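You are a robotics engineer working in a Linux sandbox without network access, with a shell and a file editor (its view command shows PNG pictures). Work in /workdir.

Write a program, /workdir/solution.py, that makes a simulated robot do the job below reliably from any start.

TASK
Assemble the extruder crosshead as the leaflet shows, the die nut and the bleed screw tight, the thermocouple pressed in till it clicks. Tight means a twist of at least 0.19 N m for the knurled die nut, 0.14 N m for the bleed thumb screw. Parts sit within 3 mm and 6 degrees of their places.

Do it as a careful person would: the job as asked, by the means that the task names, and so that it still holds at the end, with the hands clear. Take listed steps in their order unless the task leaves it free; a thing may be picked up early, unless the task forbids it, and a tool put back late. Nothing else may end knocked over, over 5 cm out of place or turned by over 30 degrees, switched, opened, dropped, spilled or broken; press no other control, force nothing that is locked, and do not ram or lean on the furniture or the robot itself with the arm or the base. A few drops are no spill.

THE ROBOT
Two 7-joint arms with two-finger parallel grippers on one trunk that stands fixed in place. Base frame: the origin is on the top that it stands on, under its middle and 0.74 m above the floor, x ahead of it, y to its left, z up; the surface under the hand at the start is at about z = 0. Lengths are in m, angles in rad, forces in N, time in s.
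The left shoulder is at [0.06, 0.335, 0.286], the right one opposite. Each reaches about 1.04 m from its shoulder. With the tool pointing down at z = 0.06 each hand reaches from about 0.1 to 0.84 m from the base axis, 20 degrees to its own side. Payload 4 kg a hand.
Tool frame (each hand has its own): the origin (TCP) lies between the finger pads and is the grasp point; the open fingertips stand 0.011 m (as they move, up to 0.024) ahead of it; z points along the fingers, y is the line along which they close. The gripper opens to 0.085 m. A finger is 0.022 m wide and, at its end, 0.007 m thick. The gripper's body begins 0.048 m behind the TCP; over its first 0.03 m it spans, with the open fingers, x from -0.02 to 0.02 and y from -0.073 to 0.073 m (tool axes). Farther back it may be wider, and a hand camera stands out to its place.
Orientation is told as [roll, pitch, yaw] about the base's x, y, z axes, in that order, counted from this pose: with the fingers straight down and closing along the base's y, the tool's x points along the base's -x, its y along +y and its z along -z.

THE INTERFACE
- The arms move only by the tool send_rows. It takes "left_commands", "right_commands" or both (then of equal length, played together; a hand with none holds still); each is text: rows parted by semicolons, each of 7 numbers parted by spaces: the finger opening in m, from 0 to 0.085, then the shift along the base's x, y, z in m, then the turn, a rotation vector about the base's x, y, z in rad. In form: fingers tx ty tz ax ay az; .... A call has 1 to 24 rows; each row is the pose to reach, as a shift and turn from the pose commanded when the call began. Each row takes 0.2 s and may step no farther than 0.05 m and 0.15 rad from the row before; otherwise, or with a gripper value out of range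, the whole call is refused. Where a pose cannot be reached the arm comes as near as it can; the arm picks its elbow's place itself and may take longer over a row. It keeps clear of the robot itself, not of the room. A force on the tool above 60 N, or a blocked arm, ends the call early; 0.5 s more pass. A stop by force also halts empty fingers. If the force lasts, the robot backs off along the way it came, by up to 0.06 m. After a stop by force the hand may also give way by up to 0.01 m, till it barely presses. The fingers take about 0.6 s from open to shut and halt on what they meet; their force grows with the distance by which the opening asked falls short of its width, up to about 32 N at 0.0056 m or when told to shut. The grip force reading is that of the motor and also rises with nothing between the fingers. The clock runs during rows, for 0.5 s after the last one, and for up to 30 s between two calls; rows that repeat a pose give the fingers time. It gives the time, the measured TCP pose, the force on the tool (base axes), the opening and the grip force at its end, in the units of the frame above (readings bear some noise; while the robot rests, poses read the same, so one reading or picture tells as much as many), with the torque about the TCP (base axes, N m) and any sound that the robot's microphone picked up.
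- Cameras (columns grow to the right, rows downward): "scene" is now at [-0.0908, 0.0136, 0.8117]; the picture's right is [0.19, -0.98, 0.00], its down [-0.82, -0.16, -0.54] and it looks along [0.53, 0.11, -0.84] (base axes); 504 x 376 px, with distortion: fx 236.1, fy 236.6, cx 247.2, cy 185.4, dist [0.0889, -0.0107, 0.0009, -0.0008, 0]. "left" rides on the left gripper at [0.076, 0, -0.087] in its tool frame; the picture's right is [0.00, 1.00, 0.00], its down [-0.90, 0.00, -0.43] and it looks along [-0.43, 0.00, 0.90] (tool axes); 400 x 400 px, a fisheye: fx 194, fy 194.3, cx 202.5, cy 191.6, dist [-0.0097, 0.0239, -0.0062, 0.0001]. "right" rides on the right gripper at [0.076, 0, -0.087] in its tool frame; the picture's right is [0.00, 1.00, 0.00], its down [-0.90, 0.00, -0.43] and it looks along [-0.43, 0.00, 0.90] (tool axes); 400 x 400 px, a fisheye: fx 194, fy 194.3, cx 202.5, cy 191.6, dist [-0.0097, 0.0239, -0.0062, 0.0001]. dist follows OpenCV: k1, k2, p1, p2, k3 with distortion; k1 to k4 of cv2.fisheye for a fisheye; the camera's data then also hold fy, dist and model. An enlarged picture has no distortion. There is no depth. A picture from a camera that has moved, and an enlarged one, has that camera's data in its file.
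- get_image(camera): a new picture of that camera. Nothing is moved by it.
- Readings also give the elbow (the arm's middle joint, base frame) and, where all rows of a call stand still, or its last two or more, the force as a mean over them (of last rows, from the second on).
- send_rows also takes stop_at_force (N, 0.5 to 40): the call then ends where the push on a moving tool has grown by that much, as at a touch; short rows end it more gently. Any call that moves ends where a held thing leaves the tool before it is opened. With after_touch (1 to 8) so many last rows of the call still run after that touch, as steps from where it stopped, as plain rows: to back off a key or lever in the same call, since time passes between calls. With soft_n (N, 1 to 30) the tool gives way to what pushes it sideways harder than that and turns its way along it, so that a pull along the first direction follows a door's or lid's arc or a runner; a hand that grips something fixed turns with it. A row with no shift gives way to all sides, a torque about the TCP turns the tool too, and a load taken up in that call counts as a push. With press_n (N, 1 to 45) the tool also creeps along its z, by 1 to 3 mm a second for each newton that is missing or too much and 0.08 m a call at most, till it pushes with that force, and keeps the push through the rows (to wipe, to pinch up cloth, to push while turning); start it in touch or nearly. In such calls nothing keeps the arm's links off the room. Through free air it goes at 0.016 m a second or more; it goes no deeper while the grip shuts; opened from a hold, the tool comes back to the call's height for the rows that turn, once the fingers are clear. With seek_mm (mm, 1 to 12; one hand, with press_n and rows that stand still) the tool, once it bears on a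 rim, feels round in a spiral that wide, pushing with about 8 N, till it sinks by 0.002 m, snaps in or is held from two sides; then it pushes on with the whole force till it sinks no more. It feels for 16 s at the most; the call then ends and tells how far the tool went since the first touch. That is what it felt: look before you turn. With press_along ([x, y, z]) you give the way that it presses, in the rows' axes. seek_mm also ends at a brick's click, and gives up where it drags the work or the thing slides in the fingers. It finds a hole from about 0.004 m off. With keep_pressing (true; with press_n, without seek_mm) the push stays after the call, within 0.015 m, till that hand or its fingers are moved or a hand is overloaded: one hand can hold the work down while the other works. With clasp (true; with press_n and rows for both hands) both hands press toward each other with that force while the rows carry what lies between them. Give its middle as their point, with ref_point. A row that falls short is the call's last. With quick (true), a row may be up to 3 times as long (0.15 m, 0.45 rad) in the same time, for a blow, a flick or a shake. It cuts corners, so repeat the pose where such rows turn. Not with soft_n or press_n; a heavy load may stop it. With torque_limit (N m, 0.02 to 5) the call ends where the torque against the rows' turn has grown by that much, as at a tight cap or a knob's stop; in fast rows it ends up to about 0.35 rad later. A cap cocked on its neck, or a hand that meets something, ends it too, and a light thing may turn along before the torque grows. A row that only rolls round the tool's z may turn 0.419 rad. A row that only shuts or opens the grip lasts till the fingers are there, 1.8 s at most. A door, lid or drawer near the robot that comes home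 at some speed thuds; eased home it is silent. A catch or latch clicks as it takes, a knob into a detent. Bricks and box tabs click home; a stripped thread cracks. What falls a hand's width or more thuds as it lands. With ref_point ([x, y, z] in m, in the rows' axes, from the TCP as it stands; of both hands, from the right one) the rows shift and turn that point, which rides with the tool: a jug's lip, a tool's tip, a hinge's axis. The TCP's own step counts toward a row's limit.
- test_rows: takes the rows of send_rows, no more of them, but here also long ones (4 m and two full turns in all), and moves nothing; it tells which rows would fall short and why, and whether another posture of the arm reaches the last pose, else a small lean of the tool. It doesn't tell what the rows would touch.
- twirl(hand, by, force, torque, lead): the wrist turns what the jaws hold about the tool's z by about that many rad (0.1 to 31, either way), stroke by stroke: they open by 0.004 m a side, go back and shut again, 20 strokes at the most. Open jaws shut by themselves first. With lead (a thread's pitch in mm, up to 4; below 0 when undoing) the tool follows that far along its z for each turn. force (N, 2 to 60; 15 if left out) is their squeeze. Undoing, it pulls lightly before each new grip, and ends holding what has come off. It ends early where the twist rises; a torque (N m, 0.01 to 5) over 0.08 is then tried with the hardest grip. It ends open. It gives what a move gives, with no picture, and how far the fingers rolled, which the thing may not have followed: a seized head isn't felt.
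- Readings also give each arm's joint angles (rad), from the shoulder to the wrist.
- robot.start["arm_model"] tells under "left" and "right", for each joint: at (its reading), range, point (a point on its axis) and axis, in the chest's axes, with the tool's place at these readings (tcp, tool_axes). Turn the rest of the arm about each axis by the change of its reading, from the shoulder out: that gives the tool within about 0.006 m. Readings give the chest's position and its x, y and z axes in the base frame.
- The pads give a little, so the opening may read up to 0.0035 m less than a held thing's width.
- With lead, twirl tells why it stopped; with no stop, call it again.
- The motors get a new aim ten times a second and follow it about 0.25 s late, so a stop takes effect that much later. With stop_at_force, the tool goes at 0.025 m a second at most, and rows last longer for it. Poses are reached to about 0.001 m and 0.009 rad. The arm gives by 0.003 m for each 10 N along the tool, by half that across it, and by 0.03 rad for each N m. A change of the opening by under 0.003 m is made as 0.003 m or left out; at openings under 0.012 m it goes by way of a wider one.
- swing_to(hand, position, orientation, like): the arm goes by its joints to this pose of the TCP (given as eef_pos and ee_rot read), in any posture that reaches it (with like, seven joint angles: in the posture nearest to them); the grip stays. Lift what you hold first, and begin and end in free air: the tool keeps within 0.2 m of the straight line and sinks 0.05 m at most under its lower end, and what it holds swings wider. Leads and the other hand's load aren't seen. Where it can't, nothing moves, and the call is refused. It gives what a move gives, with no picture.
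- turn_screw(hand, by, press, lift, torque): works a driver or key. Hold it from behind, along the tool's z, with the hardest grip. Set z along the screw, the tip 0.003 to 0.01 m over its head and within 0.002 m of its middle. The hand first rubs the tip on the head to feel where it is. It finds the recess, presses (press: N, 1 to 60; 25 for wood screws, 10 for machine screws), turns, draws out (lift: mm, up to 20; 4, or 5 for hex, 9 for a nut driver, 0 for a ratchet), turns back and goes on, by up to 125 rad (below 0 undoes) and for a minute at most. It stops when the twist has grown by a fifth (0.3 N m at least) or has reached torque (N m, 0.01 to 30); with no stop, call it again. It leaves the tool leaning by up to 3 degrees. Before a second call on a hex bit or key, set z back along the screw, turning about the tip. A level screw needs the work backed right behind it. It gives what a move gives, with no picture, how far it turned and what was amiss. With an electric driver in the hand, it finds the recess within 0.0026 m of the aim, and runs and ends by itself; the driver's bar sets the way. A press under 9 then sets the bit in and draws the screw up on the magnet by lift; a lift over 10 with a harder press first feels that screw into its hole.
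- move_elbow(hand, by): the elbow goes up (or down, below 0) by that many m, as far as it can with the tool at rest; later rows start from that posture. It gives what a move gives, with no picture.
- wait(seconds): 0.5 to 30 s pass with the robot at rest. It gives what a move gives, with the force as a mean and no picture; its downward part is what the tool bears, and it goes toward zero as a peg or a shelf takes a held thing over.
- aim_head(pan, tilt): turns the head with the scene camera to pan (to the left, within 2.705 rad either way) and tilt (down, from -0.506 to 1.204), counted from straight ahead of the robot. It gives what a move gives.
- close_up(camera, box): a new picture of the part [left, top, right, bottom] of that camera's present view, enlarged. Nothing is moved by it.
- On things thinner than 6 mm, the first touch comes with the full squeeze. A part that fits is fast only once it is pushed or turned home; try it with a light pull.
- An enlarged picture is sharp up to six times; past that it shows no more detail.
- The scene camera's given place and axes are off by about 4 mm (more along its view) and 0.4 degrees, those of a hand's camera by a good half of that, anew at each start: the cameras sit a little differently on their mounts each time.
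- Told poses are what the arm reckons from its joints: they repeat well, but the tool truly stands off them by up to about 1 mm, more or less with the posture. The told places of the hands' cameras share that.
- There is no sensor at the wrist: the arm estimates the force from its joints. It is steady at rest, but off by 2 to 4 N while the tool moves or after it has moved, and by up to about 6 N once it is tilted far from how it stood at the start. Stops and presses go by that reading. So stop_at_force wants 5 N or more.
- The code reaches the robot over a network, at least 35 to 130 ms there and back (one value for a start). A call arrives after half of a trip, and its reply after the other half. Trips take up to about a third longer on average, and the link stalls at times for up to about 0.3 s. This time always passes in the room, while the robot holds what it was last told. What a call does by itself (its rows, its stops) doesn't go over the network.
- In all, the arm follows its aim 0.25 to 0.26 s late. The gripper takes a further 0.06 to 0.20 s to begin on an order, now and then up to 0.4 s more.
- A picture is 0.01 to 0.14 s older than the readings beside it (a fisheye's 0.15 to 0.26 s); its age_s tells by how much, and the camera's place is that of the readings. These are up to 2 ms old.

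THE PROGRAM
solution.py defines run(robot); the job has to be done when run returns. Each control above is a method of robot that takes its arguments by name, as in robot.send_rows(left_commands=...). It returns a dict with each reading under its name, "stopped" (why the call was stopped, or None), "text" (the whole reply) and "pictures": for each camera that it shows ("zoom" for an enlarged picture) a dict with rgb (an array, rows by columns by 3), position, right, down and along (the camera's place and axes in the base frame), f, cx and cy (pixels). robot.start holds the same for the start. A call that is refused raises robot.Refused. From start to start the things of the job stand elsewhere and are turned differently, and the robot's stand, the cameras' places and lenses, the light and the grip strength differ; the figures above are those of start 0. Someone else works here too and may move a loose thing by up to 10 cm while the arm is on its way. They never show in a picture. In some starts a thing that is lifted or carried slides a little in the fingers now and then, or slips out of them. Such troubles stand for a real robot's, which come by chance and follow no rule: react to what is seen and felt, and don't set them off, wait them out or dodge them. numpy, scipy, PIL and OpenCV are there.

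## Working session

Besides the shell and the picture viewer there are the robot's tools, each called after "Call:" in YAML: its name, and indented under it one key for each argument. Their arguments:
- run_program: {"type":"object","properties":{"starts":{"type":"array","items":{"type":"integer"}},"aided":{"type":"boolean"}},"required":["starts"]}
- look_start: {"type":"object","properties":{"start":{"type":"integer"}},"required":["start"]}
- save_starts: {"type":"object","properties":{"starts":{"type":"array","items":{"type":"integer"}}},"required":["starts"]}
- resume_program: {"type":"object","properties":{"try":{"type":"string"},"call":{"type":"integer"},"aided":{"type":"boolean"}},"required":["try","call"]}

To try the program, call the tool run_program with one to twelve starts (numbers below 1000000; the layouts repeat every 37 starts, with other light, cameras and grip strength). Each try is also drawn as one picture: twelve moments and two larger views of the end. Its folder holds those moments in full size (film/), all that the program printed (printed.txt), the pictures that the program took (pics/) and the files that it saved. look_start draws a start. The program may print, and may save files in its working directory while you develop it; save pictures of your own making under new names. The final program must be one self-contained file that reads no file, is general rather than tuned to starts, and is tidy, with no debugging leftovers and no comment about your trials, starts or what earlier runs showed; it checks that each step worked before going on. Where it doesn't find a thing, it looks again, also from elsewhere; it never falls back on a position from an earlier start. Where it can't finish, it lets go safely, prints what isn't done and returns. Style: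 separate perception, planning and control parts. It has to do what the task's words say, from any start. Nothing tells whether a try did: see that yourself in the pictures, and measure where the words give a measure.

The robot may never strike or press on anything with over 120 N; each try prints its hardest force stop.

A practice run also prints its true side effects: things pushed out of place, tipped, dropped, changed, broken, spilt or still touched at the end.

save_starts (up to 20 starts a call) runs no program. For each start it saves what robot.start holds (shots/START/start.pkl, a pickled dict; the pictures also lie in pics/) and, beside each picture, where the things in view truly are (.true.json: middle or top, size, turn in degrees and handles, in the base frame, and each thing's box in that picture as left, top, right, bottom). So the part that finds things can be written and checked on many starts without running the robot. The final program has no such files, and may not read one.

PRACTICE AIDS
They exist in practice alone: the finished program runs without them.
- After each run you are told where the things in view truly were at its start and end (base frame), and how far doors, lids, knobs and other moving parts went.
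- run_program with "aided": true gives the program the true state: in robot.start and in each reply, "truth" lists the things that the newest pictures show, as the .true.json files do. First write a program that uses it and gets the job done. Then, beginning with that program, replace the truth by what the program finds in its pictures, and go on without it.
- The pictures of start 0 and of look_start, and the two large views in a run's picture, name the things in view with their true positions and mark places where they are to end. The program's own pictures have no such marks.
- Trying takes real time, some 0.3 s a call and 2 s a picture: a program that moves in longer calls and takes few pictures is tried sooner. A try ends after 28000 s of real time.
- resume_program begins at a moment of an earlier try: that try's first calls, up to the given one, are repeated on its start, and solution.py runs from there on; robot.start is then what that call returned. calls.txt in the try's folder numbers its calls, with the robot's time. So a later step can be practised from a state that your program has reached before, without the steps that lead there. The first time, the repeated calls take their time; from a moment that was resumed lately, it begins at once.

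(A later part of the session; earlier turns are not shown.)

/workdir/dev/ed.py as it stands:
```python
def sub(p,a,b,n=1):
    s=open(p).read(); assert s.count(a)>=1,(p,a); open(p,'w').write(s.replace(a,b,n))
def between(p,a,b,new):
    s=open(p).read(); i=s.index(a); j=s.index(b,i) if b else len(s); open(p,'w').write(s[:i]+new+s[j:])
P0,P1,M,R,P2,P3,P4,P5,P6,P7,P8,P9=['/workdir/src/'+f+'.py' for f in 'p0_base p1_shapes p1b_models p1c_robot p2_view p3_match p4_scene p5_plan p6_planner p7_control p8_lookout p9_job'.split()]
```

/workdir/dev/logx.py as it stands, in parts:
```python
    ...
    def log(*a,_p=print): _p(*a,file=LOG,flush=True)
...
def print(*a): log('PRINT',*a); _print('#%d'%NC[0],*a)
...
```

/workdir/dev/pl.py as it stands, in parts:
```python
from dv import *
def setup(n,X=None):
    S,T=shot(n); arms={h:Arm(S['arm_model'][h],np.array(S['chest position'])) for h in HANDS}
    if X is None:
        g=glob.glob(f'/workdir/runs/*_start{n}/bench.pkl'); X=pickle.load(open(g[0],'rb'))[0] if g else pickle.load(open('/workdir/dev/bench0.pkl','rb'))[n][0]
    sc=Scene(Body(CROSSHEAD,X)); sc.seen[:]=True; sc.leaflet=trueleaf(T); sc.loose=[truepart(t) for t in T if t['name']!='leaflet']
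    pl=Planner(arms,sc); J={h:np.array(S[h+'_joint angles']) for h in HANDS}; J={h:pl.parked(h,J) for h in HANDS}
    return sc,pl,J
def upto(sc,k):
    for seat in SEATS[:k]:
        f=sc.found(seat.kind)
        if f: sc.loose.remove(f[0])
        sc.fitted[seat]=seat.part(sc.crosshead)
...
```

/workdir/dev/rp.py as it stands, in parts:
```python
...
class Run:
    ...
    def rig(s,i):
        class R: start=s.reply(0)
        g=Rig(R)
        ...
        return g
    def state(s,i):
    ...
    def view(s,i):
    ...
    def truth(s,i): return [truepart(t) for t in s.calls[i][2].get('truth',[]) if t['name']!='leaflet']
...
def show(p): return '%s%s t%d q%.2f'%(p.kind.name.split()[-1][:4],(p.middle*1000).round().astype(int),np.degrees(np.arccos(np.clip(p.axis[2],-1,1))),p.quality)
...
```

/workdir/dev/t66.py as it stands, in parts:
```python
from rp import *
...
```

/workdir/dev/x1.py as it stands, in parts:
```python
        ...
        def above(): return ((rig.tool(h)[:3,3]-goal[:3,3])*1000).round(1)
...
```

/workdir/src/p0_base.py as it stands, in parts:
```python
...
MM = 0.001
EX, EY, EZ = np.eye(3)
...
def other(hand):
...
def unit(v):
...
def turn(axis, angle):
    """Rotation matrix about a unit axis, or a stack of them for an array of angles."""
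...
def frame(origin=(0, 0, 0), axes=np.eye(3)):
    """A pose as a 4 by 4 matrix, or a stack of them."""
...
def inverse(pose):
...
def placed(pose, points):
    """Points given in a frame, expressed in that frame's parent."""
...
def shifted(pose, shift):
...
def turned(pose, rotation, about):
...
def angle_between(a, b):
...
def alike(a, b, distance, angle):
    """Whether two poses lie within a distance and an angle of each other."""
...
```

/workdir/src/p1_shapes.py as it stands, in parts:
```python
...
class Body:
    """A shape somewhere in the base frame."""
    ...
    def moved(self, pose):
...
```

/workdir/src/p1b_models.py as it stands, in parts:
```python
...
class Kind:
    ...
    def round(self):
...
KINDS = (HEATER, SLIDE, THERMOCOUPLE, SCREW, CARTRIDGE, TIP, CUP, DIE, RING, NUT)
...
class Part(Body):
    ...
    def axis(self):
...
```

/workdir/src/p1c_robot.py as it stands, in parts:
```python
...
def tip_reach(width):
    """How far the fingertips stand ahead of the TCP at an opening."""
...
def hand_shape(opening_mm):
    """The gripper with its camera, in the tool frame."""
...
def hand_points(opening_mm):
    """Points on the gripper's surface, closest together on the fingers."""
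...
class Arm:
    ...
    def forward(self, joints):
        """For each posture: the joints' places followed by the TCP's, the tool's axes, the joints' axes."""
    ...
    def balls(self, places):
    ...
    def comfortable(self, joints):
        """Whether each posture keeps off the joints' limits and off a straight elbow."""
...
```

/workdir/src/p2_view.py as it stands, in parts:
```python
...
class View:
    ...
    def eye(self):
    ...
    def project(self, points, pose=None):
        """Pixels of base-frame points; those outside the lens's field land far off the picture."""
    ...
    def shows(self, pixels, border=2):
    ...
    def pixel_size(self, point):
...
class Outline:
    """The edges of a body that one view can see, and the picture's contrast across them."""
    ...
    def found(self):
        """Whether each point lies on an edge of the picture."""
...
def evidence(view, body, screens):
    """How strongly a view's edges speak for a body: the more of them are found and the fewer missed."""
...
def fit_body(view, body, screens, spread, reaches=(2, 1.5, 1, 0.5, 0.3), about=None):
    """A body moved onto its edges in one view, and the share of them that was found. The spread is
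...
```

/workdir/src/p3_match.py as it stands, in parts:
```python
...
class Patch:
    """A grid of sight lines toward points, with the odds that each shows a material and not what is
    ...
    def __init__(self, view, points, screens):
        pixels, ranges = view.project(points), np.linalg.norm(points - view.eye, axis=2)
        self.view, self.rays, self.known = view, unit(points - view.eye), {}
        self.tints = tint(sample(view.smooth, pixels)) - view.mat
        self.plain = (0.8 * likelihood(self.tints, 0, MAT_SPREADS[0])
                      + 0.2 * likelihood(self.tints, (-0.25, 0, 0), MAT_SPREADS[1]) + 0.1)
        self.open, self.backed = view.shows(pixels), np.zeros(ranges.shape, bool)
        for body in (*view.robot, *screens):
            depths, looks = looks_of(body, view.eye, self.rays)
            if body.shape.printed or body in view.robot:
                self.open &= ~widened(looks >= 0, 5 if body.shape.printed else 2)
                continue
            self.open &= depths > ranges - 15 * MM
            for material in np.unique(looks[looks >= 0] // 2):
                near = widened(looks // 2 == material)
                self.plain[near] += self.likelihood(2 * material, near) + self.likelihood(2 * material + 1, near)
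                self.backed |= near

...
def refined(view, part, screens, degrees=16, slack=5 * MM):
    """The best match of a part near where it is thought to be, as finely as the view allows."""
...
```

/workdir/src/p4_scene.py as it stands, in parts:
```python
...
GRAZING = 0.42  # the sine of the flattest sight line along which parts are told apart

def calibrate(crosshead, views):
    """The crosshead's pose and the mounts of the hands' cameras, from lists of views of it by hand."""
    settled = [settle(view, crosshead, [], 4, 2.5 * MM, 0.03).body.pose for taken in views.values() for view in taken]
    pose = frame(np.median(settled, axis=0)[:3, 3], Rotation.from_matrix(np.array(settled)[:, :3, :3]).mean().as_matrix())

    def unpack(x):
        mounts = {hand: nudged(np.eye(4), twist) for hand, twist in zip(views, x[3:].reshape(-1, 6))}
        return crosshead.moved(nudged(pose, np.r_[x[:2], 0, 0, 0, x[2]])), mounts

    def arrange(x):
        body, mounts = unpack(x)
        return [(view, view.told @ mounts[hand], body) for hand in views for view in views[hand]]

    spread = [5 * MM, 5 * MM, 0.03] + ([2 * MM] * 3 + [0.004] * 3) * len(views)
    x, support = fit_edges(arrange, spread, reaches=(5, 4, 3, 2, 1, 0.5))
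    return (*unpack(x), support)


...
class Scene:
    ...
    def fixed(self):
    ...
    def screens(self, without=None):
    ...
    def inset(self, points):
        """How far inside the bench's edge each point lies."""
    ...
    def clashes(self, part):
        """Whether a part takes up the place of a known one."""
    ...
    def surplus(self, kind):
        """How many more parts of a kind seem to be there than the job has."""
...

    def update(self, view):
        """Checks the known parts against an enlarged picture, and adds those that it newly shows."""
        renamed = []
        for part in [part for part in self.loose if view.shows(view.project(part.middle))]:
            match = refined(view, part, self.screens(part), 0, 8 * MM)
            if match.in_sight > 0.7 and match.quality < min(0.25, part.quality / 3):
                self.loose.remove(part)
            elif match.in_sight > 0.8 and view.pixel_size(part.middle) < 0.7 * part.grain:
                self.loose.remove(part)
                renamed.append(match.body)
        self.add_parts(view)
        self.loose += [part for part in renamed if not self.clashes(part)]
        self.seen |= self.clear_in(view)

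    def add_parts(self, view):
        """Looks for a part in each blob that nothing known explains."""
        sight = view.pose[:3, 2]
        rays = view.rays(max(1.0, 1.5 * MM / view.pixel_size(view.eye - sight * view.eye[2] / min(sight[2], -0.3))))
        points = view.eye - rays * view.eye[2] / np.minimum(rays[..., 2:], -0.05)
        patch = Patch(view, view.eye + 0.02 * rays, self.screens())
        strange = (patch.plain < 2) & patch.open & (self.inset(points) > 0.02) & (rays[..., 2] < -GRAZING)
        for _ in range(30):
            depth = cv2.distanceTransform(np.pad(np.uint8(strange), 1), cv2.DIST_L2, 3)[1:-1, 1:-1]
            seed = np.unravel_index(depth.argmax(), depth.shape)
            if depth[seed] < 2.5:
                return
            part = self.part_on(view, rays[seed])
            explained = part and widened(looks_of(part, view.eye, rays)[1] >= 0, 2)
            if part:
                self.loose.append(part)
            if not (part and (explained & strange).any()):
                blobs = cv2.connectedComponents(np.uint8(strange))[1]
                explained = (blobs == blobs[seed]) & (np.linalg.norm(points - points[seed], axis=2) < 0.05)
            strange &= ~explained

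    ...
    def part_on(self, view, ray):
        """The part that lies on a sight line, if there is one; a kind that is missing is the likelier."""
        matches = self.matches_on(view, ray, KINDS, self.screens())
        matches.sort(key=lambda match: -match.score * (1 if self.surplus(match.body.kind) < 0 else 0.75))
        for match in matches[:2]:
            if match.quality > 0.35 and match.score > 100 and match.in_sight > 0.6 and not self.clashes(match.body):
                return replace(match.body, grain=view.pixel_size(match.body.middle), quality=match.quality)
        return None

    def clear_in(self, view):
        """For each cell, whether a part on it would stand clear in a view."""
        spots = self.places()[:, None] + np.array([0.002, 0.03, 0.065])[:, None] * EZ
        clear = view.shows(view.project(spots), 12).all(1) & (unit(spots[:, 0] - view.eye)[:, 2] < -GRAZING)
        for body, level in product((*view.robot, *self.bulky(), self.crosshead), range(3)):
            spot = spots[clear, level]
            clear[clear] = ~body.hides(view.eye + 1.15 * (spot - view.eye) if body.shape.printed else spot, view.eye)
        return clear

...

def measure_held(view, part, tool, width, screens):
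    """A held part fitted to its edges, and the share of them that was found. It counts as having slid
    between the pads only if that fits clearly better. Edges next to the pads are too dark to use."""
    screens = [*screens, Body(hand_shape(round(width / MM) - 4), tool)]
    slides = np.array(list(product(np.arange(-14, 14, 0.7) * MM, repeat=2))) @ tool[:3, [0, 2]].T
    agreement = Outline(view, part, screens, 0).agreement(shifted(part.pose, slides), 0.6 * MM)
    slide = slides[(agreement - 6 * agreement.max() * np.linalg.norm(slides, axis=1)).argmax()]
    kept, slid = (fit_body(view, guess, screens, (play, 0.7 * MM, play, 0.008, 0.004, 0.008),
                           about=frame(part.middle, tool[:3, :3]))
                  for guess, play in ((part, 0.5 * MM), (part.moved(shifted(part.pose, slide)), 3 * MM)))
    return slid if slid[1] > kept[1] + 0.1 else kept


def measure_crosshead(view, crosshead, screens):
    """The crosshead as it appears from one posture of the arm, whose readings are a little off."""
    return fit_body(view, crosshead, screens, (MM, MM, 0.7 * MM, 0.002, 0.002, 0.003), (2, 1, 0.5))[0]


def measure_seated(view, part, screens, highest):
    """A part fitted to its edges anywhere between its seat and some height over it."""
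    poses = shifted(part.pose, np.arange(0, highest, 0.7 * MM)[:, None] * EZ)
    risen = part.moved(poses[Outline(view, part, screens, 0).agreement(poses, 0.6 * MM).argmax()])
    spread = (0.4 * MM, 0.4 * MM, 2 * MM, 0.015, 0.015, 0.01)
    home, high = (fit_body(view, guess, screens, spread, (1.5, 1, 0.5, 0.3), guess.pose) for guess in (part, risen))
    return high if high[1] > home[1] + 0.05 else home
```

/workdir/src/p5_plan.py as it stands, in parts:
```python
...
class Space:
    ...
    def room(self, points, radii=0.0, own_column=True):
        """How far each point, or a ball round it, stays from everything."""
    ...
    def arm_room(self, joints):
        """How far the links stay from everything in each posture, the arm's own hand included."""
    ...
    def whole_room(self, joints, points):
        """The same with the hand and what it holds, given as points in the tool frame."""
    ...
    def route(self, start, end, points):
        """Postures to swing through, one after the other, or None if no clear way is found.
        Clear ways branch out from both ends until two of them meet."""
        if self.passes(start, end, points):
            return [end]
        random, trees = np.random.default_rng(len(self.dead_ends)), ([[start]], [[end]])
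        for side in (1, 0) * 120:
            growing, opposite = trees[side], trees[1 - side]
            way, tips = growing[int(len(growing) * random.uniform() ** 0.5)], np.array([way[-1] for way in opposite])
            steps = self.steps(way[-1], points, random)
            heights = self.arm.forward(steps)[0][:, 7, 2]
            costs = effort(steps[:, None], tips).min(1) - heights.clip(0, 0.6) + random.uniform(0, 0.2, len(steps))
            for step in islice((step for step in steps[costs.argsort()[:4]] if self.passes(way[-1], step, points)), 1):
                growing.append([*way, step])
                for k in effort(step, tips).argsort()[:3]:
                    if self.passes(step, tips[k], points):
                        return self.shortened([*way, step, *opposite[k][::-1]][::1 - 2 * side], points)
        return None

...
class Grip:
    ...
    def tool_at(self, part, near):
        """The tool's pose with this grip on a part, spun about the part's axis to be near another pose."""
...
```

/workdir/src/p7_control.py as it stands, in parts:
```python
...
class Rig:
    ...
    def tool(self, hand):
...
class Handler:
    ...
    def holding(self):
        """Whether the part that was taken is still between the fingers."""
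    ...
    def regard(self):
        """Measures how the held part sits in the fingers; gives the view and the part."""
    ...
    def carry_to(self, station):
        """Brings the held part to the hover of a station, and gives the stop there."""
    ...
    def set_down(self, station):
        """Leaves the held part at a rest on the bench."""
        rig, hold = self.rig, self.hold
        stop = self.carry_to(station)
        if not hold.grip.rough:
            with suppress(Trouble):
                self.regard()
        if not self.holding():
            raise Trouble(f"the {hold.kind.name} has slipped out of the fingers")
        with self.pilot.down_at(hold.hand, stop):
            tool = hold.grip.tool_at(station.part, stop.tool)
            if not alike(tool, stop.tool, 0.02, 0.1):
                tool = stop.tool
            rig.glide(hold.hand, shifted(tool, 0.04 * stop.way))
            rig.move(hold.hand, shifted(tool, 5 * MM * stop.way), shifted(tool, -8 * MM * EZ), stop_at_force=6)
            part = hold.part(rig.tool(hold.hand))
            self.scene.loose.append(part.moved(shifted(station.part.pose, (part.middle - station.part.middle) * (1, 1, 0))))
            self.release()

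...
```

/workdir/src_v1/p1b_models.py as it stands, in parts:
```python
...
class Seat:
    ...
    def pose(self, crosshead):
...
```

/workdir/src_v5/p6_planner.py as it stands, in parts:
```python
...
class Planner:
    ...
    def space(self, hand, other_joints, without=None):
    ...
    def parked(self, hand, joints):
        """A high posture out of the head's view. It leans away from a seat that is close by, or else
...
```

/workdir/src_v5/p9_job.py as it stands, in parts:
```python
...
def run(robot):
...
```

View /workdir/pics/m.png

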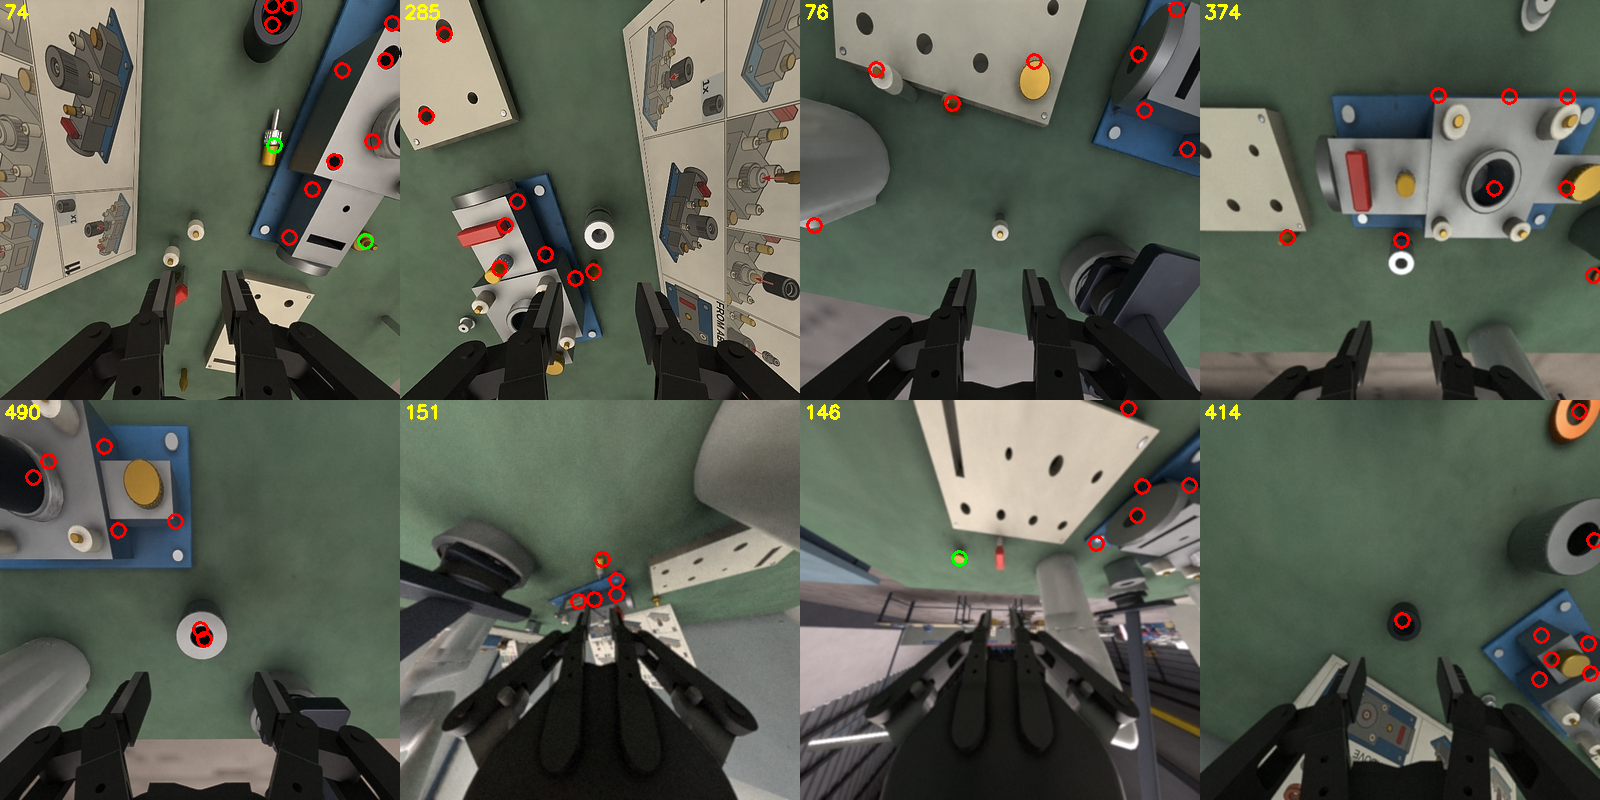

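```bash
cd /workdir/dev; export OMP_NUM_THREADS=1 OPENBLAS_NUM_THREADS=1; cat > t67.py <<'EOF'
from rp import *
import cProfile,pstats
r=Run('014_start33'); 
def f():
    for i in (374,414):
        v=r.view(i); sc,pl,J=r.state(i); sc.update(v)
cProfile.run('f()','/tmp/p'); pstats.Stats('/tmp/p').sort_stats('cumtime').print_stats(28)
EOF
python3 t67.py | cut -c1-130 | tail -33
```

```text
   List reduced from 414 to 28 due to restriction <28>

   ncalls  tottime  percall  cumtime  percall filename:lineno(function)
        1    0.000    0.000   27.892   27.892 {built-in method builtins.exec}
        1    0.000    0.000   27.892   27.892 <string>:1(<module>)
        1    0.001    0.001   27.892   27.892 /workdir/dev/t67.py:4(f)
        2    0.001    0.001   27.688   13.844 /workdir/src/p4_scene.py:129(update)
        2    0.054    0.027   27.511   13.756 /workdir/src/p4_scene.py:143(add_parts)
       16    0.005    0.000   25.517    1.595 /workdir/src/p4_scene.py:170(part_on)
       16    0.012    0.001   25.511    1.594 /workdir/src/p4_scene.py:164(matches_on)
       16    0.021    0.001   22.850    1.428 /workdir/src/p3_match.py:177(identify)
       56    0.758    0.014   22.554    0.403 /workdir/src/p3_match.py:94(slide_to_fit)
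     8282    0.907    0.000   12.979    0.002 /workdir/src/p3_match.py:68(looks_of)
     7678    0.379    0.000   11.534    0.002 /workdir/src/p1_shapes.py:186(hit)
     7738    1.707    0.000   11.020    0.001 /workdir/src/p1_shapes.py:145(hit)
     7089    0.144    0.000    8.402    0.001 {built-in method builtins.sum}
    30079    0.309    0.000    8.258    0.000 /workdir/src/p3_match.py:110(<genexpr>)
    23183    7.555    0.000    7.555    0.000 {matchTemplate}
     9317    4.910    0.001    6.269    0.001 /workdir/src/p1_shapes.py:83(hit)
       58    0.175    0.003    4.176    0.072 /workdir/src/p3_match.py:38(__init__)
     8465    0.062    0.000    2.120    0.000 /workdir/src/p4_scene.py:85(supports)
   250920    1.623    0.000    1.623    0.000 {method 'reduce' of 'numpy.ufunc' objects}
     6814    0.644    0.000    1.300    0.000 /workdir/src/p1_shapes.py:26(hit)
    53964    0.170    0.000    1.251    0.000 /workdir/src/p0_base.py:42(dot)
   198820    0.108    0.000    1.112    0.000 {method 'min' of 'numpy.ndarray' objects}
     5756    0.538    0.000    1.040    0.000 /workdir/src/p1_shapes.py:201(__init__)
    53964    0.981    0.000    0.981    0.000 {built-in method numpy._core._multiarray_umath.c_einsum}
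     5756    0.316    0.000    0.820    0.000 /workdir/src/p1_shapes.py:208(distance)
       16    0.000    0.000    0.716    0.045 /workdir/src/p3_match.py:171(refined)
```

```bash
cd /workdir/dev; export OMP_NUM_THREADS=1 OPENBLAS_NUM_THREADS=1; python3 - <<'EOF'
from ed import *
between(P4,'    def update(self, view):','        for _ in range(30):','''    def update(self, view):
        """Checks the known parts against an enlarged picture, and adds those that it newly shows."""
        renamed = []
        for part in [part for part in self.loose if plainly_shows(view, part.middle)]:
            match = refined(view, part, self.screens(part), 0, 8 * MM)
            if match.in_sight > 0.7 and match.quality < min(0.25, part.quality / 3):
                self.loose.remove(part)
            elif match.in_sight > 0.8 and view.pixel_size(part.middle) < 0.7 * part.grain:
                self.loose.remove(part)
                renamed.append(match.body)
        self.add_parts(view)
        self.loose += [part for part in renamed if not self.clashes(part)]
        self.seen |= self.clear_in(view)

    def add_parts(self, view):
        """Looks for a part in each blob that nothing known explains."""
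        sight = view.pose[:3, 2]
        rays = view.rays(max(1.0, 1.5 * MM / view.pixel_size(view.eye - sight * view.eye[2] / min(sight[2], -0.3))))
        points = view.eye - rays * view.eye[2] / np.minimum(rays[..., 2:], -0.05)
        patch = Patch(view, view.eye + 0.02 * rays, self.screens())
        strange = (patch.plain < 2) & patch.open & (self.inset(points) > 0.02) & (rays[..., 2] < -GRAZING)
        strange &= view.eye[2] + patch.depths * rays[..., 2] < (np.max(self.levels) + 2) * MM
''')
sub(P4,'''        clear = view.shows(view.project(spots), 12).all(1) & (unit(spots[:, 0] - view.eye)[:, 2] < -GRAZING)
''','''        clear = plainly_shows(view, spots).all(1)
''')
sub(P4,'''def calibrate(crosshead''','''def plainly_shows(view, points):
    """Whether points lie well inside a picture, and are seen steeply enough from above."""
    return view.shows(view.project(points), 12) & (unit(points - view.eye)[..., 2] < -GRAZING)


def calibrate(crosshead''')
sub(P3,'''        self.open, self.backed = view.shows(pixels), np.zeros(ranges.shape, bool)
''','''        self.open, self.backed, self.depths = view.shows(pixels), np.zeros(ranges.shape, bool), ranges + np.inf
''')
sub(P3,'''            self.open &= depths > ranges - 15 * MM
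''','''            self.open &= depths > ranges - 15 * MM
            self.depths = np.minimum(self.depths, depths)
''')
sub(P4,'''            if match.quality > 0.35 and match.score > 100 and match.in_sight > 0.6 and not self.clashes(match.body):
''','''            least = 0.35 if self.surplus(match.body.kind) < 0 else 0.6
            if match.quality > least and match.score > 100 and match.in_sight > 0.6 and not self.clashes(match.body):
''')
EOF
python3 t66.py "[('013_start14',74),('013_start21',285),('014_start28',76),('014_start33',374),('014_start15',490),('014_start35',151),('013_start3',146),('014_start33',414)]"
```

```text
013_start14 74 8 11.5s - ['scre[158  41  15] t0 q2.15'] + ['ther[328 -37   8] t92 q1.40', 'scre[162  43  10] t65 q1.50']
013_start21 285 5 7.9s - [] + []
014_start28 76 5 7.2s - [] + []
014_start33 374 3 4.2s - [] + []
014_start15 490 4 4.9s - [] + []
014_start35 151 2 3.1s - [] + []
013_start3 146 5 8.3s - [] + ['scre[ 83 577  16] t0 q2.37']
014_start33 414 5 7.2s - [] + []
```

```bash
cd /workdir/dev; export OMP_NUM_THREADS=1 OPENBLAS_NUM_THREADS=1; cat > t68.py <<'EOF'
# held views: pivot search
from rp import *
import re
def slid_fit(view,part,tool,screens,sway):
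    slides = np.array(list(product(np.arange(-14, 14, 0.7) * MM, repeat=2))) @ tool[:3, [0, 2]].T
    agreement = Outline(view, part, screens, 0).agreement(shifted(part.pose, slides), 0.6 * MM)
    slide = slides[(agreement - 6 * agreement.max() * np.linalg.norm(slides, axis=1)).argmax()]
    return fit_body(view,part.moved(shifted(part.pose, slide)),screens,(3*MM,.7*MM,3*MM,.008,sway,.008),about=frame(part.middle,tool[:3,:3]))
res=[]
for name in sorted(os.listdir('/workdir/runs')):
    if not name.startswith(('014',)): continue
    L=open('/workdir/runs/'+name+'/log.txt').read().split('\n'); r=Run(name)
    for k,l in enumerate(L):
        m=re.match(r'  #(\d+) close_up',l)
        if not(m and k+1<len(L) and 'measure_held' in L[k+1]): continue
        i=int(m.group(1)); sup0=float(L[k+1].split()[-1])
        if sup0>0.62 and i%4: continue
        sc,pl,J=r.state(i); h,kk,G,w=sc.hold; tool=r.rig(i).tool(h); kind=KINDS[kk]; part=Part(kind.shape,tool@inverse(G),kind); v=r.view(i)
        b,sup=measure_held(v,part,tool,w,sc.fixed()); screens=[*sc.fixed(),Body(hand_shape(round(w/MM)-4),tool)]; e0=evidence(v,b,screens)
        t=time.process_time(); c=placed(tool,(tip_reach(w)-6*MM)*EZ); row=[]
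        for a in (-60,-50,-40,-30,-20,-10,10,20,30,40,50,60):
            f,s=slid_fit(v,part.moved(turned(part.pose,turn(tool[:3,1],np.radians(a)),c)),tool,screens,.06); row.append((evidence(v,f,screens),s,a,np.degrees(np.arccos(np.clip(f.axis[2],-1,1))),np.degrees(angle_between(f.axis,part.axis))))
        T=[p for p in r.truth(i) if p.kind is kind]; T=min(T,key=lambda p:np.linalg.norm(p.middle-part.middle),default=None); tt=np.degrees(np.arccos(np.clip(T.axis[2],-1,1))) if T else -1
        best=max(row); bt=np.degrees(np.arccos(np.clip(part.axis[2],-1,1))); res.append((sup,best[0]/max(e0,1),abs(tt-bt)))
        if best[0]>1.1*e0 or abs(tt-bt)>3 or sup<.4: print(name[4:],i,kind.name[-5:],'believed t%.0f true t%.0f | sup %.2f e %.0f | pivot e %.0f s %.2f a %d t%.0f d%.0f'%(bt,tt,sup,e0,*best),'%.1fs'%(time.process_time()-t),flush=True)
print(len(res))
EOF
timeout 575 python3 t68.py
```

```text
start28 170 ouple believed t94 true t93 | sup 0.62 e 25 | pivot e 35 s 0.53 a -50 t145 d51 0.7s
start28 178 ouple believed t93 true t91 | sup 0.62 e 25 | pivot e 50 s 0.71 a 20 t74 d19 0.7s
start28 204 ouple believed t93 true t95 | sup 0.45 e 13 | pivot e 26 s 0.59 a 20 t74 d19 0.8s
start28 239 ouple believed t92 true t93 | sup 0.57 e 21 | pivot e 33 s 0.64 a -20 t111 d19 0.7s
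start33 158 ouple believed t93 true t94 | sup 0.47 e 27 | pivot e 38 s 0.54 a 20 t114 d21 1.2s
start33 172 ouple believed t94 true t93 | sup 0.60 e 32 | pivot e 37 s 0.57 a 10 t102 d8 1.2s
start33 177 ouple believed t0 true t1 | sup 0.60 e 32 | pivot e 50 s 0.66 a 10 t9 d9 1.2s
start33 179 ouple believed t0 true t1 | sup 0.62 e 21 | pivot e 38 s 0.69 a 20 t19 d19 1.1s
start33 182 ouple believed t2 true t6 | sup 0.08 e 0 | pivot e 6 s 0.38 a 60 t58 d60 0.9s
start33 187 ouple believed t93 true t101 | sup 0.50 e 22 | pivot e 29 s 0.51 a 10 t102 d9 1.2s
start33 200 ouple believed t94 true t93 | sup 0.62 e 35 | pivot e 57 s 0.72 a 10 t102 d8 1.2s
start33 209 ouple believed t93 true t91 | sup 0.58 e 30 | pivot e 35 s 0.56 a 10 t101 d8 1.2s
start33 245 ouple believed t0 true t1 | sup 0.60 e 33 | pivot e 56 s 0.64 a 30 t31 d31 1.3s
start33 401 e tip believed t0 true t3 | sup 0.57 e 14 | pivot e 19 s 0.55 a 10 t9 d9 1.0s
start33 407 e tip believed t0 true t3 | sup 0.62 e 18 | pivot e 27 s 0.59 a 60 t61 d61 1.2s
start35 160 ouple believed t95 true t92 | sup 0.85 e 33 | pivot e 26 s 0.56 a -20 t115 d20 1.1s
start35 165 ouple believed t0 true t4 | sup 0.50 e 13 | pivot e 30 s 0.61 a -10 t9 d10 1.2s
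start36 212 ouple believed t0 true t2 | sup 0.57 e 18 | pivot e 30 s 0.61 a -10 t10 d10 0.9s
start36 214 ouple believed t0 true t2 | sup 0.57 e 18 | pivot e 22 s 0.65 a 10 t9 d9 1.0s
start36 401 ridge believed t90 true t69 | sup 0.34 e 22 | pivot e 140 s 0.86 a 10 t105 d15 1.5s
start36 415 ridge believed t91 true t90 | sup 0.47 e 40 | pivot e 99 s 0.68 a 60 t149 d58 1.3s
start36 444 ridge believed t90 true t38 | sup 0.36 e 28 | pivot e 200 s 0.95 a 50 t38 d51 1.7s
start36 448 ridge believed t0 true t53 | sup 0.54 e 57 | pivot e 204 s 0.96 a 50 t53 d52 1.8s
start36 451 ridge believed t0 true t46 | sup 0.33 e 21 | pivot e 115 s 0.74 a 50 t50 d49 1.3s
start36 456 ridge believed t0 true t43 | sup 0.91 e 19 | pivot e 26 s 0.41 a 20 t18 d18 1.4s
start36 461 ridge believed t0 true t41 | sup 0.00 e 0 | pivot e 22 s 0.47 a 60 t60 d60 0.9s
start40 140 slide believed t0 true t1 | sup 0.76 e 64 | pivot e 70 s 0.79 a -10 t11 d11 1.3s
start40 172 ouple believed t0 true t4 | sup 0.83 e 29 | pivot e 20 s 0.75 a 10 t9 d10 1.0s
start40 180 ouple believed t93 true t99 | sup 0.63 e 37 | pivot e 59 s 0.80 a 10 t102 d9 1.1s
start50 278 ridge believed t0 true t18 | sup 0.29 e 22 | pivot e 116 s 0.71 a -20 t19 d19 1.8s
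start50 280 ridge believed t0 true t17 | sup 0.34 e 30 | pivot e 104 s 0.68 a -20 t20 d20 1.7s
start50 283 ridge believed t1 true t17 | sup 0.40 e 39 | pivot e 144 s 0.80 a -20 t18 d17 1.7s
start50 287 ridge believed t0 true t17 | sup 0.36 e 32 | pivot e 101 s 0.64 a -20 t20 d20 1.6s
start50 319 e tip believed t0 true t2 | sup 0.61 e 26 | pivot e 39 s 0.72 a 20 t20 d20 0.9s
start58 167 ouple believed t94 true t93 | sup 0.59 e 31 | pivot e 39 s 0.58 a 10 t102 d8 0.9s
start58 196 ouple believed t1 true t8 | sup 0.71 e 8 | pivot e 16 s 0.46 a 60 t60 d61 0.7s
start58 201 ouple believed t93 true t85 | sup 0.58 e 30 | pivot e 65 s 0.69 a 60 t153 d60 1.0s
start58 220 ouple believed t0 true t2 | sup 0.79 e 47 | pivot e 67 s 0.74 a 20 t19 d18 1.1s
start58 223 ouple believed t1 true t3 | sup 0.00 e 0 | pivot e 0 s 0.00 a 60 t59 d60 0.5s
start58 228 ouple believed t93 true t96 | sup 0.49 e 22 | pivot e 39 s 0.58 a 60 t153 d60 0.8s
111
```

```bash
cd /workdir/dev; export OMP_NUM_THREADS=1 OPENBLAS_NUM_THREADS=1; python3 - <<'EOF'
from ed import *
between(P4,'def measure_held(view','def measure_crosshead(','''def measure_held(view, part, tool, width, screens):
    """A held part fitted to its edges, and the share of them that was found. It counts as having slid
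    between the pads, or a heavy one as having turned there, only if that fits clearly better.
    Edges next to the pads are too dark to use."""
    screens = [*screens, Body(hand_shape(round(width / MM) - 4), tool)]
    slides = np.array(list(product(np.arange(-14, 14, 0.7) * MM, repeat=2))) @ tool[:3, [0, 2]].T

    def fitted(guess, play, sway):
        spread = (play, 0.7 * MM, play, 0.008, sway, 0.008)
        return fit_body(view, guess, screens, spread, about=frame(guess.middle, tool[:3, :3]))

    def slid(guess, sway):
        agreement = Outline(view, guess, screens, 0).agreement(shifted(guess.pose, slides), 0.6 * MM)
        slide = slides[(agreement - 6 * agreement.max() * np.linalg.norm(slides, axis=1)).argmax()]
        return fitted(guess.moved(shifted(guess.pose, slide)), 3 * MM, sway)

    kept, moved = fitted(part, 0.5 * MM, 0.004), slid(part, 0.004)
    best = moved if moved[1] > kept[1] + 0.1 else kept
    if best[1] > 0.6 or part.kind.weight < 1.5:
        return best
    pads = placed(tool, (tip_reach(width) - 6 * MM) * EZ)
    turns = (turned(part.pose, turn(tool[:3, 1], angle), pads) for angle in np.radians(range(-60, 61, 6)))
    hung = max((slid(part.moved(pose), 0.06) for pose in turns), key=lambda fit: evidence(view, fit[0], screens))
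    return hung if hung[1] > 0.6 and evidence(view, hung[0], screens) > 2 * evidence(view, best[0], screens) else best


''')
sub(P7,'''            with suppress(Trouble):
                self.regard()
        if not self.holding():
''','''            with suppress(Trouble):
                self.regard()
                if not alike(hold.grip.tool_at(station.part, stop.tool), stop.tool, 0.02, 0.1):
                    stop = self.carry_to(station)
        if not self.holding():
''')
sub(P7,'''            self.scene.loose.append(part.moved(shifted(station.part.pose, (part.middle - station.part.middle) * (1, 1, 0))))
''','''            astray = (part.middle - station.part.middle) * (1, 1, 0)
            self.scene.loose.append(part.moved(shifted(station.part.pose, astray)))
''')
EOF
cat > t69.py <<'EOF'
from rp import *
for name,ids in (('014_start36',(393,401,415,418,444,448,451,453,456)),('014_start50',(278,280,283,287))):
  r=Run(name)
  for i in ids:
    sc,pl,J=r.state(i); h,kk,G,w=sc.hold; tool=r.rig(i).tool(h); kind=KINDS[kk]; part=Part(kind.shape,tool@inverse(G),kind); v=r.view(i); t=time.process_time()
    b,sup=measure_held(v,part,tool,w,sc.fixed()); print(i,show(part),show(b),'%.2f'%sup,[show(p) for p in r.truth(i) if p.kind is kind],'%.1fs'%(time.process_time()-t))
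EOF
python3 t69.py; cat t8.py
```

```text
393 cart[ 183 -454  134] t179 q0.00 cart[ 183 -455  134] t179 q0.00 0.78 ['cart[ 183 -454  134] t0 q0.00'] 0.3s
401 cart[ 438 -422  116] t90 q0.00 cart[ 438 -422  109] t108 q0.00 0.99 ['cart[ 437 -422  107] t69 q0.00'] 2.7s
415 cart[ 439 -420  115] t90 q0.00 cart[ 455 -404  135] t148 q0.00 0.65 ['cart[ 433 -425  114] t90 q0.00'] 2.0s
418 cart[ 439 -422  115] t90 q0.00 cart[ 443 -427  113] t90 q0.00 0.65 ['cart[ 442 -426  114] t91 q0.00'] 0.2s
444 cart[ 439 -423  114] t89 q0.00 cart[ 445 -431   89] t38 q0.00 0.95 ['cart[ 446 -430   90] t38 q0.00'] 3.1s
448 cart[ 199 -210  147] t0 q0.00 cart[ 177 -197  157] t52 q0.00 0.95 ['cart[ 176 -197  158] t52 q0.00'] 3.0s
451 cart[ 201 -210  146] t0 q0.00 cart[ 165 -189  160] t46 q0.00 0.87 ['cart[ 165 -188  160] t46 q0.00'] 2.8s
453 cart[ 199 -211  123] t0 q0.00 cart[ 211 -217  114] t0 q0.00 0.72 ['cart[ 164 -189  138] t46 q0.00'] 0.2s
456 cart[ 200 -210  147] t0 q0.00 cart[ 210 -215  137] t0 q0.00 0.91 ['cart[ 154 -183  171] t43 q0.00'] 0.1s
278 cart[541  50 146] t0 q0.00 cart[533  57 147] t19 q0.00 0.72 ['cart[535  56 148] t18 q0.00'] 3.2s
280 cart[539  50 123] t0 q0.00 cart[531  57 124] t19 q0.00 0.70 ['cart[533  56 125] t17 q0.00'] 2.6s
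283 cart[543  46 111] t0 q0.00 cart[536  52 114] t17 q0.00 0.81 ['cart[537  53 116] t17 q0.00'] 2.8s
287 cart[310  50 134] t0 q0.00 cart[303  55 137] t17 q0.00 0.81 ['cart[304  56 138] t17 q0.00'] 2.5s
"""offline planner over layouts, with routes"""
from pl import *
def go(pl,J,hand,goal,load=()):
    """returns (seconds, number of swings) or None"""
    out=''
    for h,g,pts in ((other(hand),pl.parked(other(hand),J),hand_points(85)),(hand,goal,np.vstack([hand_points(30),*load]))):
        if np.abs(g-J[h]).max()<.01: continue
        t=time.time(); r=pl.space(h,J[other(h)]).route(J[h],g,pts); t=time.time()-t
        if not r:
            out+='!NOWAY(%s,%.0fs)'%(h[0],t); sp=pl.space(h,J[other(h)]); q=np.array([J[h],g])
            if os.environ.get('V'): print(h,q.round(2),'other',J[other(h)].round(2),'arm',sp.arm_room(q)*1000,'whole',sp.whole_room(q,pts)*1000,'tcp',sp.arm.forward(q)[0][:,7].round(3),'z',sp.arm.forward(q)[1][:,:,2].round(2))
        elif t>2 or len(r)>3: out+='{%d,%.0fs}'%(len(r),t)
        J[h]=g
    return out
for n in map(int,sys.argv[1:]):
    sc,pl,J=setup(n); out=[]; t0=time.time(); tot=0
    for seat in SEATS:
        s=''; pl.dead_ends.clear()
        for _ in range(6):
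            t=time.time(); leg=None; parts=sorted(sc.found(seat.kind),key=lambda p:level_distance(p.middle,sc.crosshead.middle))
            if not parts: s+='unseen'; break
            for p in parts:
                leg=pl.leg(p,seat,J)
                if leg: break
            if not leg:
                c=pl.clearing(p,seat,J)
                if not c: s+='!NONE(%.0fs sunk%.1f)'%(time.time()-t,sc.sunk(p)*1000); break
                p,leg=c; s+='clear(%s)'%p.kind.name[-4:]
            pit=np.degrees(np.arccos(np.clip(-leg.grip.pose[2,2],-1,1))); tot+=leg.cost
            s+='%s%s%.1f'%(leg.hand[0],'[p%.0f]'%pit if pit>1 else '',leg.cost)+('(%.0fs)'%(time.time()-t) if time.time()-t>4 else '')
            J0=dict(J); x=go(pl,J,leg.hand,leg.pick.joints); s+=x
            if 'NOWAY' in x: pl.dead_ends[leg.hand]+=[J0[leg.hand],leg.pick.joints]; J.update(J0); continue
            sc.loose.remove(p)
            s+=go(pl,J,leg.hand,leg.target.handiest(leg.hand,leg.grip,leg.pick.joints)[0].joints,[local(leg.grip.pose,p.shape.skin(.006))])
            if leg.target.enclosed: break
            sc.loose.append(leg.target.part); s+='>'
        sc.fitted[seat]=seat.part(sc.crosshead)
        if seat.twist or seat.push:
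            try:
                h,st,sk=pl.from_above(sc.fitted[seat],(turning_grip if seat.twist else pushing_grip)(seat.kind),J,STROKES if seat.twist else (0.,)); x=go(pl,J,h,st.joints)+('(stroke %.0f)'%np.degrees(sk) if 0<sk<1.5 else '')
                if st.cost>3 or x: s+='+%s%.1f'%(h[0],st.cost)+x
            except Trouble: s+='+!NONE'
        if re.search(r'[!{>(]|unseen',s): out.append(seat.kind.name.split()[-1][:3]+':'+s)
    print(n,'%.0fs c%.0f'%(time.time()-t0,tot),' '.join(out),flush=True)
```

```bash
cd /workdir; sed -n '455,480p' runs/014_start28/log.txt | grep -v "so far" | cut -c1-200; grep -n -B4 "no clear way" runs/014_start36/log.txt | cut -c1-200;
```

```text
  #291 616.7 send_rows l  [319.9 171.7 126.6] w25.5 F [-1.8  0.3 -1.6] q [-0.27  0.55  0.    2.43 -1.17  0.89 -0.19]
  #292 618.3 send_rows l  [319.2 172.9  71.3] w25.5 F [-2.   1.4 -0.6] q [-0.29  0.76 -0.02  2.45 -1.35  0.81  0.08]
  #293 close_up {'camera': 'left', 'box': [147, 113, 256, 221]}
    measure 0.2s ther[321 141   8] t94 q1.49 [-0.7 -0.7 -0.6]/[0.2 1.1 0. ] sup 0.86
  #294 621.0 send_rows l {'stop_at_force': 10} [321.1 171.7  26.5] w25.5 F [-1.5 -0.6 -1.1] q [-0.31  0.93 -0.03  2.42 -1.47  0.79  0.28]
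  #295 622.4 send_rows l  [321.  171.7  26.7] w13.5 F [-2.  -1.1  0.9] q [-0.31  0.93 -0.03  2.42 -1.47  0.79  0.28]
  #296 624.6 send_rows l  [321.1 172.4 126.3] w13.5 F [-1.8  0.4 -1.8] q [-0.29  0.57  0.    2.43 -1.17  0.91 -0.17]
  #297 close_up {'camera': 'left', 'box': [119, 141, 282, 304]}
    measure_held 0.1s [0.3 0.4 0.8]/[0. 0. 0.] sup 0.67
  #298 627.4 swing_to l  [518.7 155.1 350.4] w13.5 F [-0.6  1.2 -1.1] q [-0.01 -0.   -0.01  0.   -0.   -0.    0.  ]
  #299 630.1 swing_to l  [436.9  65.4 748.1] w13.5 F [-1.7  2.4 -1.2] q [ 0.01  0.    0.01  0.    0.   -0.01 -0.  ]
  #299 swing_to left REFUSED swing_to was refused: it found no way there; nothing moved [ 0.   -0.32 -0.12  1.62 -1.2   0.76 -0.15] [ 0.85 -0.05 -0.04  1.73 -1.99 -0.29  0.15]
  #300 634.8 send_rows l  [488.2 -72.5 603.6] w13.5 F [-1.7  1.3 -1.2] q [-0.79 -0.3  -1.27  1.7  -0.97  0.24 -1.08]
  #300 swing_to left REFUSED swing_to was refused: it found no way there; nothing moved [-0.79 -0.3  -1.27  1.7  -0.97  0.24 -1.08] [ 0.34  0.1  -0.64  1.69 -1.77 -0.65 -0.2 ]
  #301 638.2 send_rows l  [539.5 -32.5 545.2] w13.5 F [-1.1  2.9 -0.5] q [-1.16 -0.63 -1.28  1.69 -1.12  0.44 -1.31]
PRINT Fitting the thermocouple: the left arm has no clear way.
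  #302 642.9 swing_to r  [ 437.1 -646.5  626.3] w48.3 F [-1.6 -1.8 -0.8] q [ 0.01  0.    0.02 -0.01 -0.01  0.    0.  ]
  #303 658.3 send_rows l {'stop_at_force': 6} [539.5 -32.9 283.2] w13.5 F [-1.1  2.   1.2] q [-1.85 -0.54 -2.56  2.19 -0.48 -0.7  -1.9 ]
      | stopped in row 11 (left hand): the force on the tool changed by as much as was asked; the commanded pose now lies on the row's line, as far along as the tool got
  #304 659.7 send_rows l  [541.5 -31.9 287.4] w21.6 F [0.6 2.6 5. ] q [-1.86 -0.52 -2.55  2.18 -0.48 -0.68 -1.89]
      | heard: thud
  #305 663.0 send_rows l  [537.7 -33.6 541.4] w22.5 F [-1.6  1.7 -2.5] q [-1.16 -0.64 -1.27  1.7  -1.15  0.45 -1.28]
PRINT Fitting the thermocouple: the left arm has no clear way.
PRINT Fitting the thermocouple: the left arm has no clear way.
PRINT Fitting the thermocouple: the left arm has no clear way.
PRINT Fitting the thermocouple: the left arm has no clear way.
294-  #183 361.1 send_rows l  [  35.1 -133.    25.7] w13.9 F [-0.2 -2.6  0.9] q [2.38 1.01 0.38 1.78 0.74 0.8  0.66]
295-  #184 363.2 send_rows l  [  34.3 -132.7  127.3] w13.9 F [ 0.1 -0.6  0.6] q [2.38 0.79 0.37 1.79 0.73 0.97 0.82]
296-  #185 close_up {'camera': 'left', 'box': [116, 135, 291, 310]}
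297-    measure_held 0.1s [-0.  -0.6 -0. ]/[-0.1  0.  -0.1] sup 0.74
298:PRINT Fitting the thermocouple: the left arm has no clear way.
```

```bash
cd /workdir/dev; export OMP_NUM_THREADS=1 OPENBLAS_NUM_THREADS=1; sed -i 's/return hung if hung\[1\] > 0.6 and/return hung if hung[1] > 0.67 and/' ../src/p4_scene.py; cat > t70.py <<'EOF'
from rp import *
for name,i,h in (('014_start28',301,'left'),('014_start28',305,'left'),('014_start36',185,'left'),('014_start51',216,'right')):
    r=Run(name); sc,pl,J=r.state(i); sp=pl.space(h,J[other(h)]); pts=hand_points(22); q=J[h]
    pk=pl.parked(h,J); places=sp.arm.forward(q)[0]; balls=sp.arm.balls(places)[0]
    print(name,i,q.round(2),'arm',sp.arm_room(q)*1000,'whole',sp.whole_room(q,pts)*1000,'balls',(sp.room(balls,sp.arm.RADII,False)*1000).round(),'comf',sp.arm.comfortable(q), 'other',J[other(h)].round(2))
    for k in range(3):
        t=time.time(); w=sp.route(q,pk,pts); print('  ',w and len(w),'%.1fs'%(time.time()-t)); pl.dead_ends[h].append(q)
EOF
python3 t70.py
```

```text
014_start28 301 [-1.16 -0.63 -1.28  1.69 -1.12  0.44 -1.31] arm [7.4803] whole [7.4803] balls [25. 25. 25. 25. 25. 25.  7. 25. 25. 25. 25. 25. 25. 25.] comf True other [-0.7  -0.3   0.    1.3  -0.    1.5  -2.41]
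   None 2.0s
   None 2.0s
   None 2.1s
014_start28 305 [-1.16 -0.64 -1.27  1.7  -1.15  0.45 -1.28] arm [5.7974] whole [5.7974] balls [25. 25. 25. 25. 25. 25.  6. 25. 25. 25. 25. 25. 25. 25.] comf True other [-0.69  0.1   0.02  0.9  -0.01  1.5  -2.41]
   None 2.4s
   None 2.9s
   None 2.8s
014_start36 185 [2.38 0.79 0.37 1.79 0.73 0.97 0.82] arm [13.3326] whole [13.3326] balls [25. 25. 25. 25. 25. 25. 24. 21. 13. 25. 25. 25. 25. 25.] comf True other [ 0.69 -0.46  1.47  1.    0.03  1.5   0.72]
   5 0.7s
   3 3.4s
   5 5.8s
014_start51 216 [ 0.7   0.54 -0.73  1.94  0.37  0.81 -1.9 ] arm [25.] whole [25.] balls [25. 25. 25. 25. 25. 25. 25. 25. 25. 25. 25. 25. 25. 25.] comf True other [-0.68 -0.3   0.01  1.3   0.01  1.5  -0.92]
   1 0.0s
   1 0.0s
   1 0.0s
```

```bash
cd /workdir/dev; export OMP_NUM_THREADS=1 OPENBLAS_NUM_THREADS=1; python3 - <<'EOF'
from ed import *
sub(P5,'''        for side in (1, 0) * 120:
''','''        for side, whim in zip((1, 0) * 120, np.geomspace(0.2, 3, 240)):
''')
sub(P5,"random.uniform(0, 0.2, len(steps))","random.uniform(0, whim, len(steps))")
EOF
python3 t70.py; sed -n 1,30p t35.py
```

```text
014_start28 301 [-1.16 -0.63 -1.28  1.69 -1.12  0.44 -1.31] arm [7.4803] whole [7.4803] balls [25. 25. 25. 25. 25. 25.  7. 25. 25. 25. 25. 25. 25. 25.] comf True other [-0.7  -0.3   0.    1.3  -0.    1.5  -2.41]
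   None 3.0s
   None 2.6s
   None 2.6s
014_start28 305 [-1.16 -0.64 -1.27  1.7  -1.15  0.45 -1.28] arm [5.7974] whole [5.7974] balls [25. 25. 25. 25. 25. 25.  6. 25. 25. 25. 25. 25. 25. 25.] comf True other [-0.69  0.1   0.02  0.9  -0.01  1.5  -2.41]
   None 2.7s
   None 2.8s
   None 2.9s
014_start36 185 [2.38 0.79 0.37 1.79 0.73 0.97 0.82] arm [13.3326] whole [13.3326] balls [25. 25. 25. 25. 25. 25. 24. 21. 13. 25. 25. 25. 25. 25.] comf True other [ 0.69 -0.46  1.47  1.    0.03  1.5   0.72]
   4 0.6s
   4 4.2s
   3 3.9s
014_start51 216 [ 0.7   0.54 -0.73  1.94  0.37  0.81 -1.9 ] arm [25.] whole [25.] balls [25. 25. 25. 25. 25. 25. 25. 25. 25. 25. 25. 25. 25. 25.] comf True other [-0.68 -0.3   0.01  1.3   0.01  1.5  -0.92]
   1 0.0s
   1 0.0s
   1 0.0s
from rp import *
D=pickle.load(open('held.pkl','rb')); RS={}; items=[]
for name,i,k,take,w,d in D:
    r=RS.setdefault(name,None) or Run(name); RS[name]=r
    h=r.calls[i][1]['camera']; tool=r.rig(i).tool(h); kind=KINDS[k]
    est=Part(kind.shape,tool@inverse(take),kind); real=np.abs(d[[0,2]]).max()>.0022
    items.append((name,i,r.view(i),tool,est,w,r.state(i)[0].fixed(),d*real*(1,0,1)))
def held2(view, part, tool, width, screens, lam=0.004, gain=0.12, sp=2.):
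    screens = [*screens, Body(hand_shape(round(width / MM) - 4), tool)]
    about = frame(part.middle, tool[:3, :3])
    kept = fit_body(view, part, screens, (0.5 * MM, 0.7 * MM, 0.5 * MM, 0.008, 0.004, 0.008), about=about)
    steps = np.arange(-14, 14, 0.7) * MM
    slides = np.array([x * tool[:3, 0] + z * tool[:3, 2] for x, z in product(steps, steps)])
    poses = shifted(part.pose, slides)
    agree = Outline(view, part, screens, 0).agreement(poses, 0.6 * MM)
    agree = agree/max(agree.max(),1e-6) - lam * np.linalg.norm(slides,axis=1)/MM
    moved = fit_body(view, part.moved(poses[agree.argmax()]), screens, (sp * MM, 0.7 * MM, sp * MM, 0.008, 0.004, 0.008), about=about)
    return moved if moved[1] > kept[1] + gain else kept
def evaluate(f,sel=slice(None,None,2)):
    rng=np.random.default_rng(1); E={0:[],1:[],2:[]}; t=time.process_time()
    for name,i,v,tool,est,w,fx,d in items[sel]:
        true=est.moved(shifted(est.pose,tool[:3,:3]@d))
        for mode in (0,1,2):
            a=rng.uniform(0,6.28); m=rng.uniform(2,6) if mode==1 else rng.uniform(3,12)
            off=0*EZ if mode==0 else m*MM*(np.cos(a)*tool[:3,0]+np.sin(a)*tool[:3,2]) if mode==1 else m*MM*unit(EZ-tool[2,1]*tool[:3,1])
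            p,s=f(v,true.moved(shifted(true.pose,off)) if mode else est,tool,w,fx)
            e=(p.pose[:3,3]-true.pose[:3,3]); along=e@true.axis; lat=np.linalg.norm(e-along*true.axis)
            E[mode].append((lat/MM,abs(along)/MM,s,np.degrees(angle_between(p.axis,true.axis))))
            if mode==0 and (lat>.0018 or abs(along)>.003 or s<.3) : print('   ',name,i,est.kind.name,np.round(E[0][-1],2),d.round(4))
    for m in E:
```

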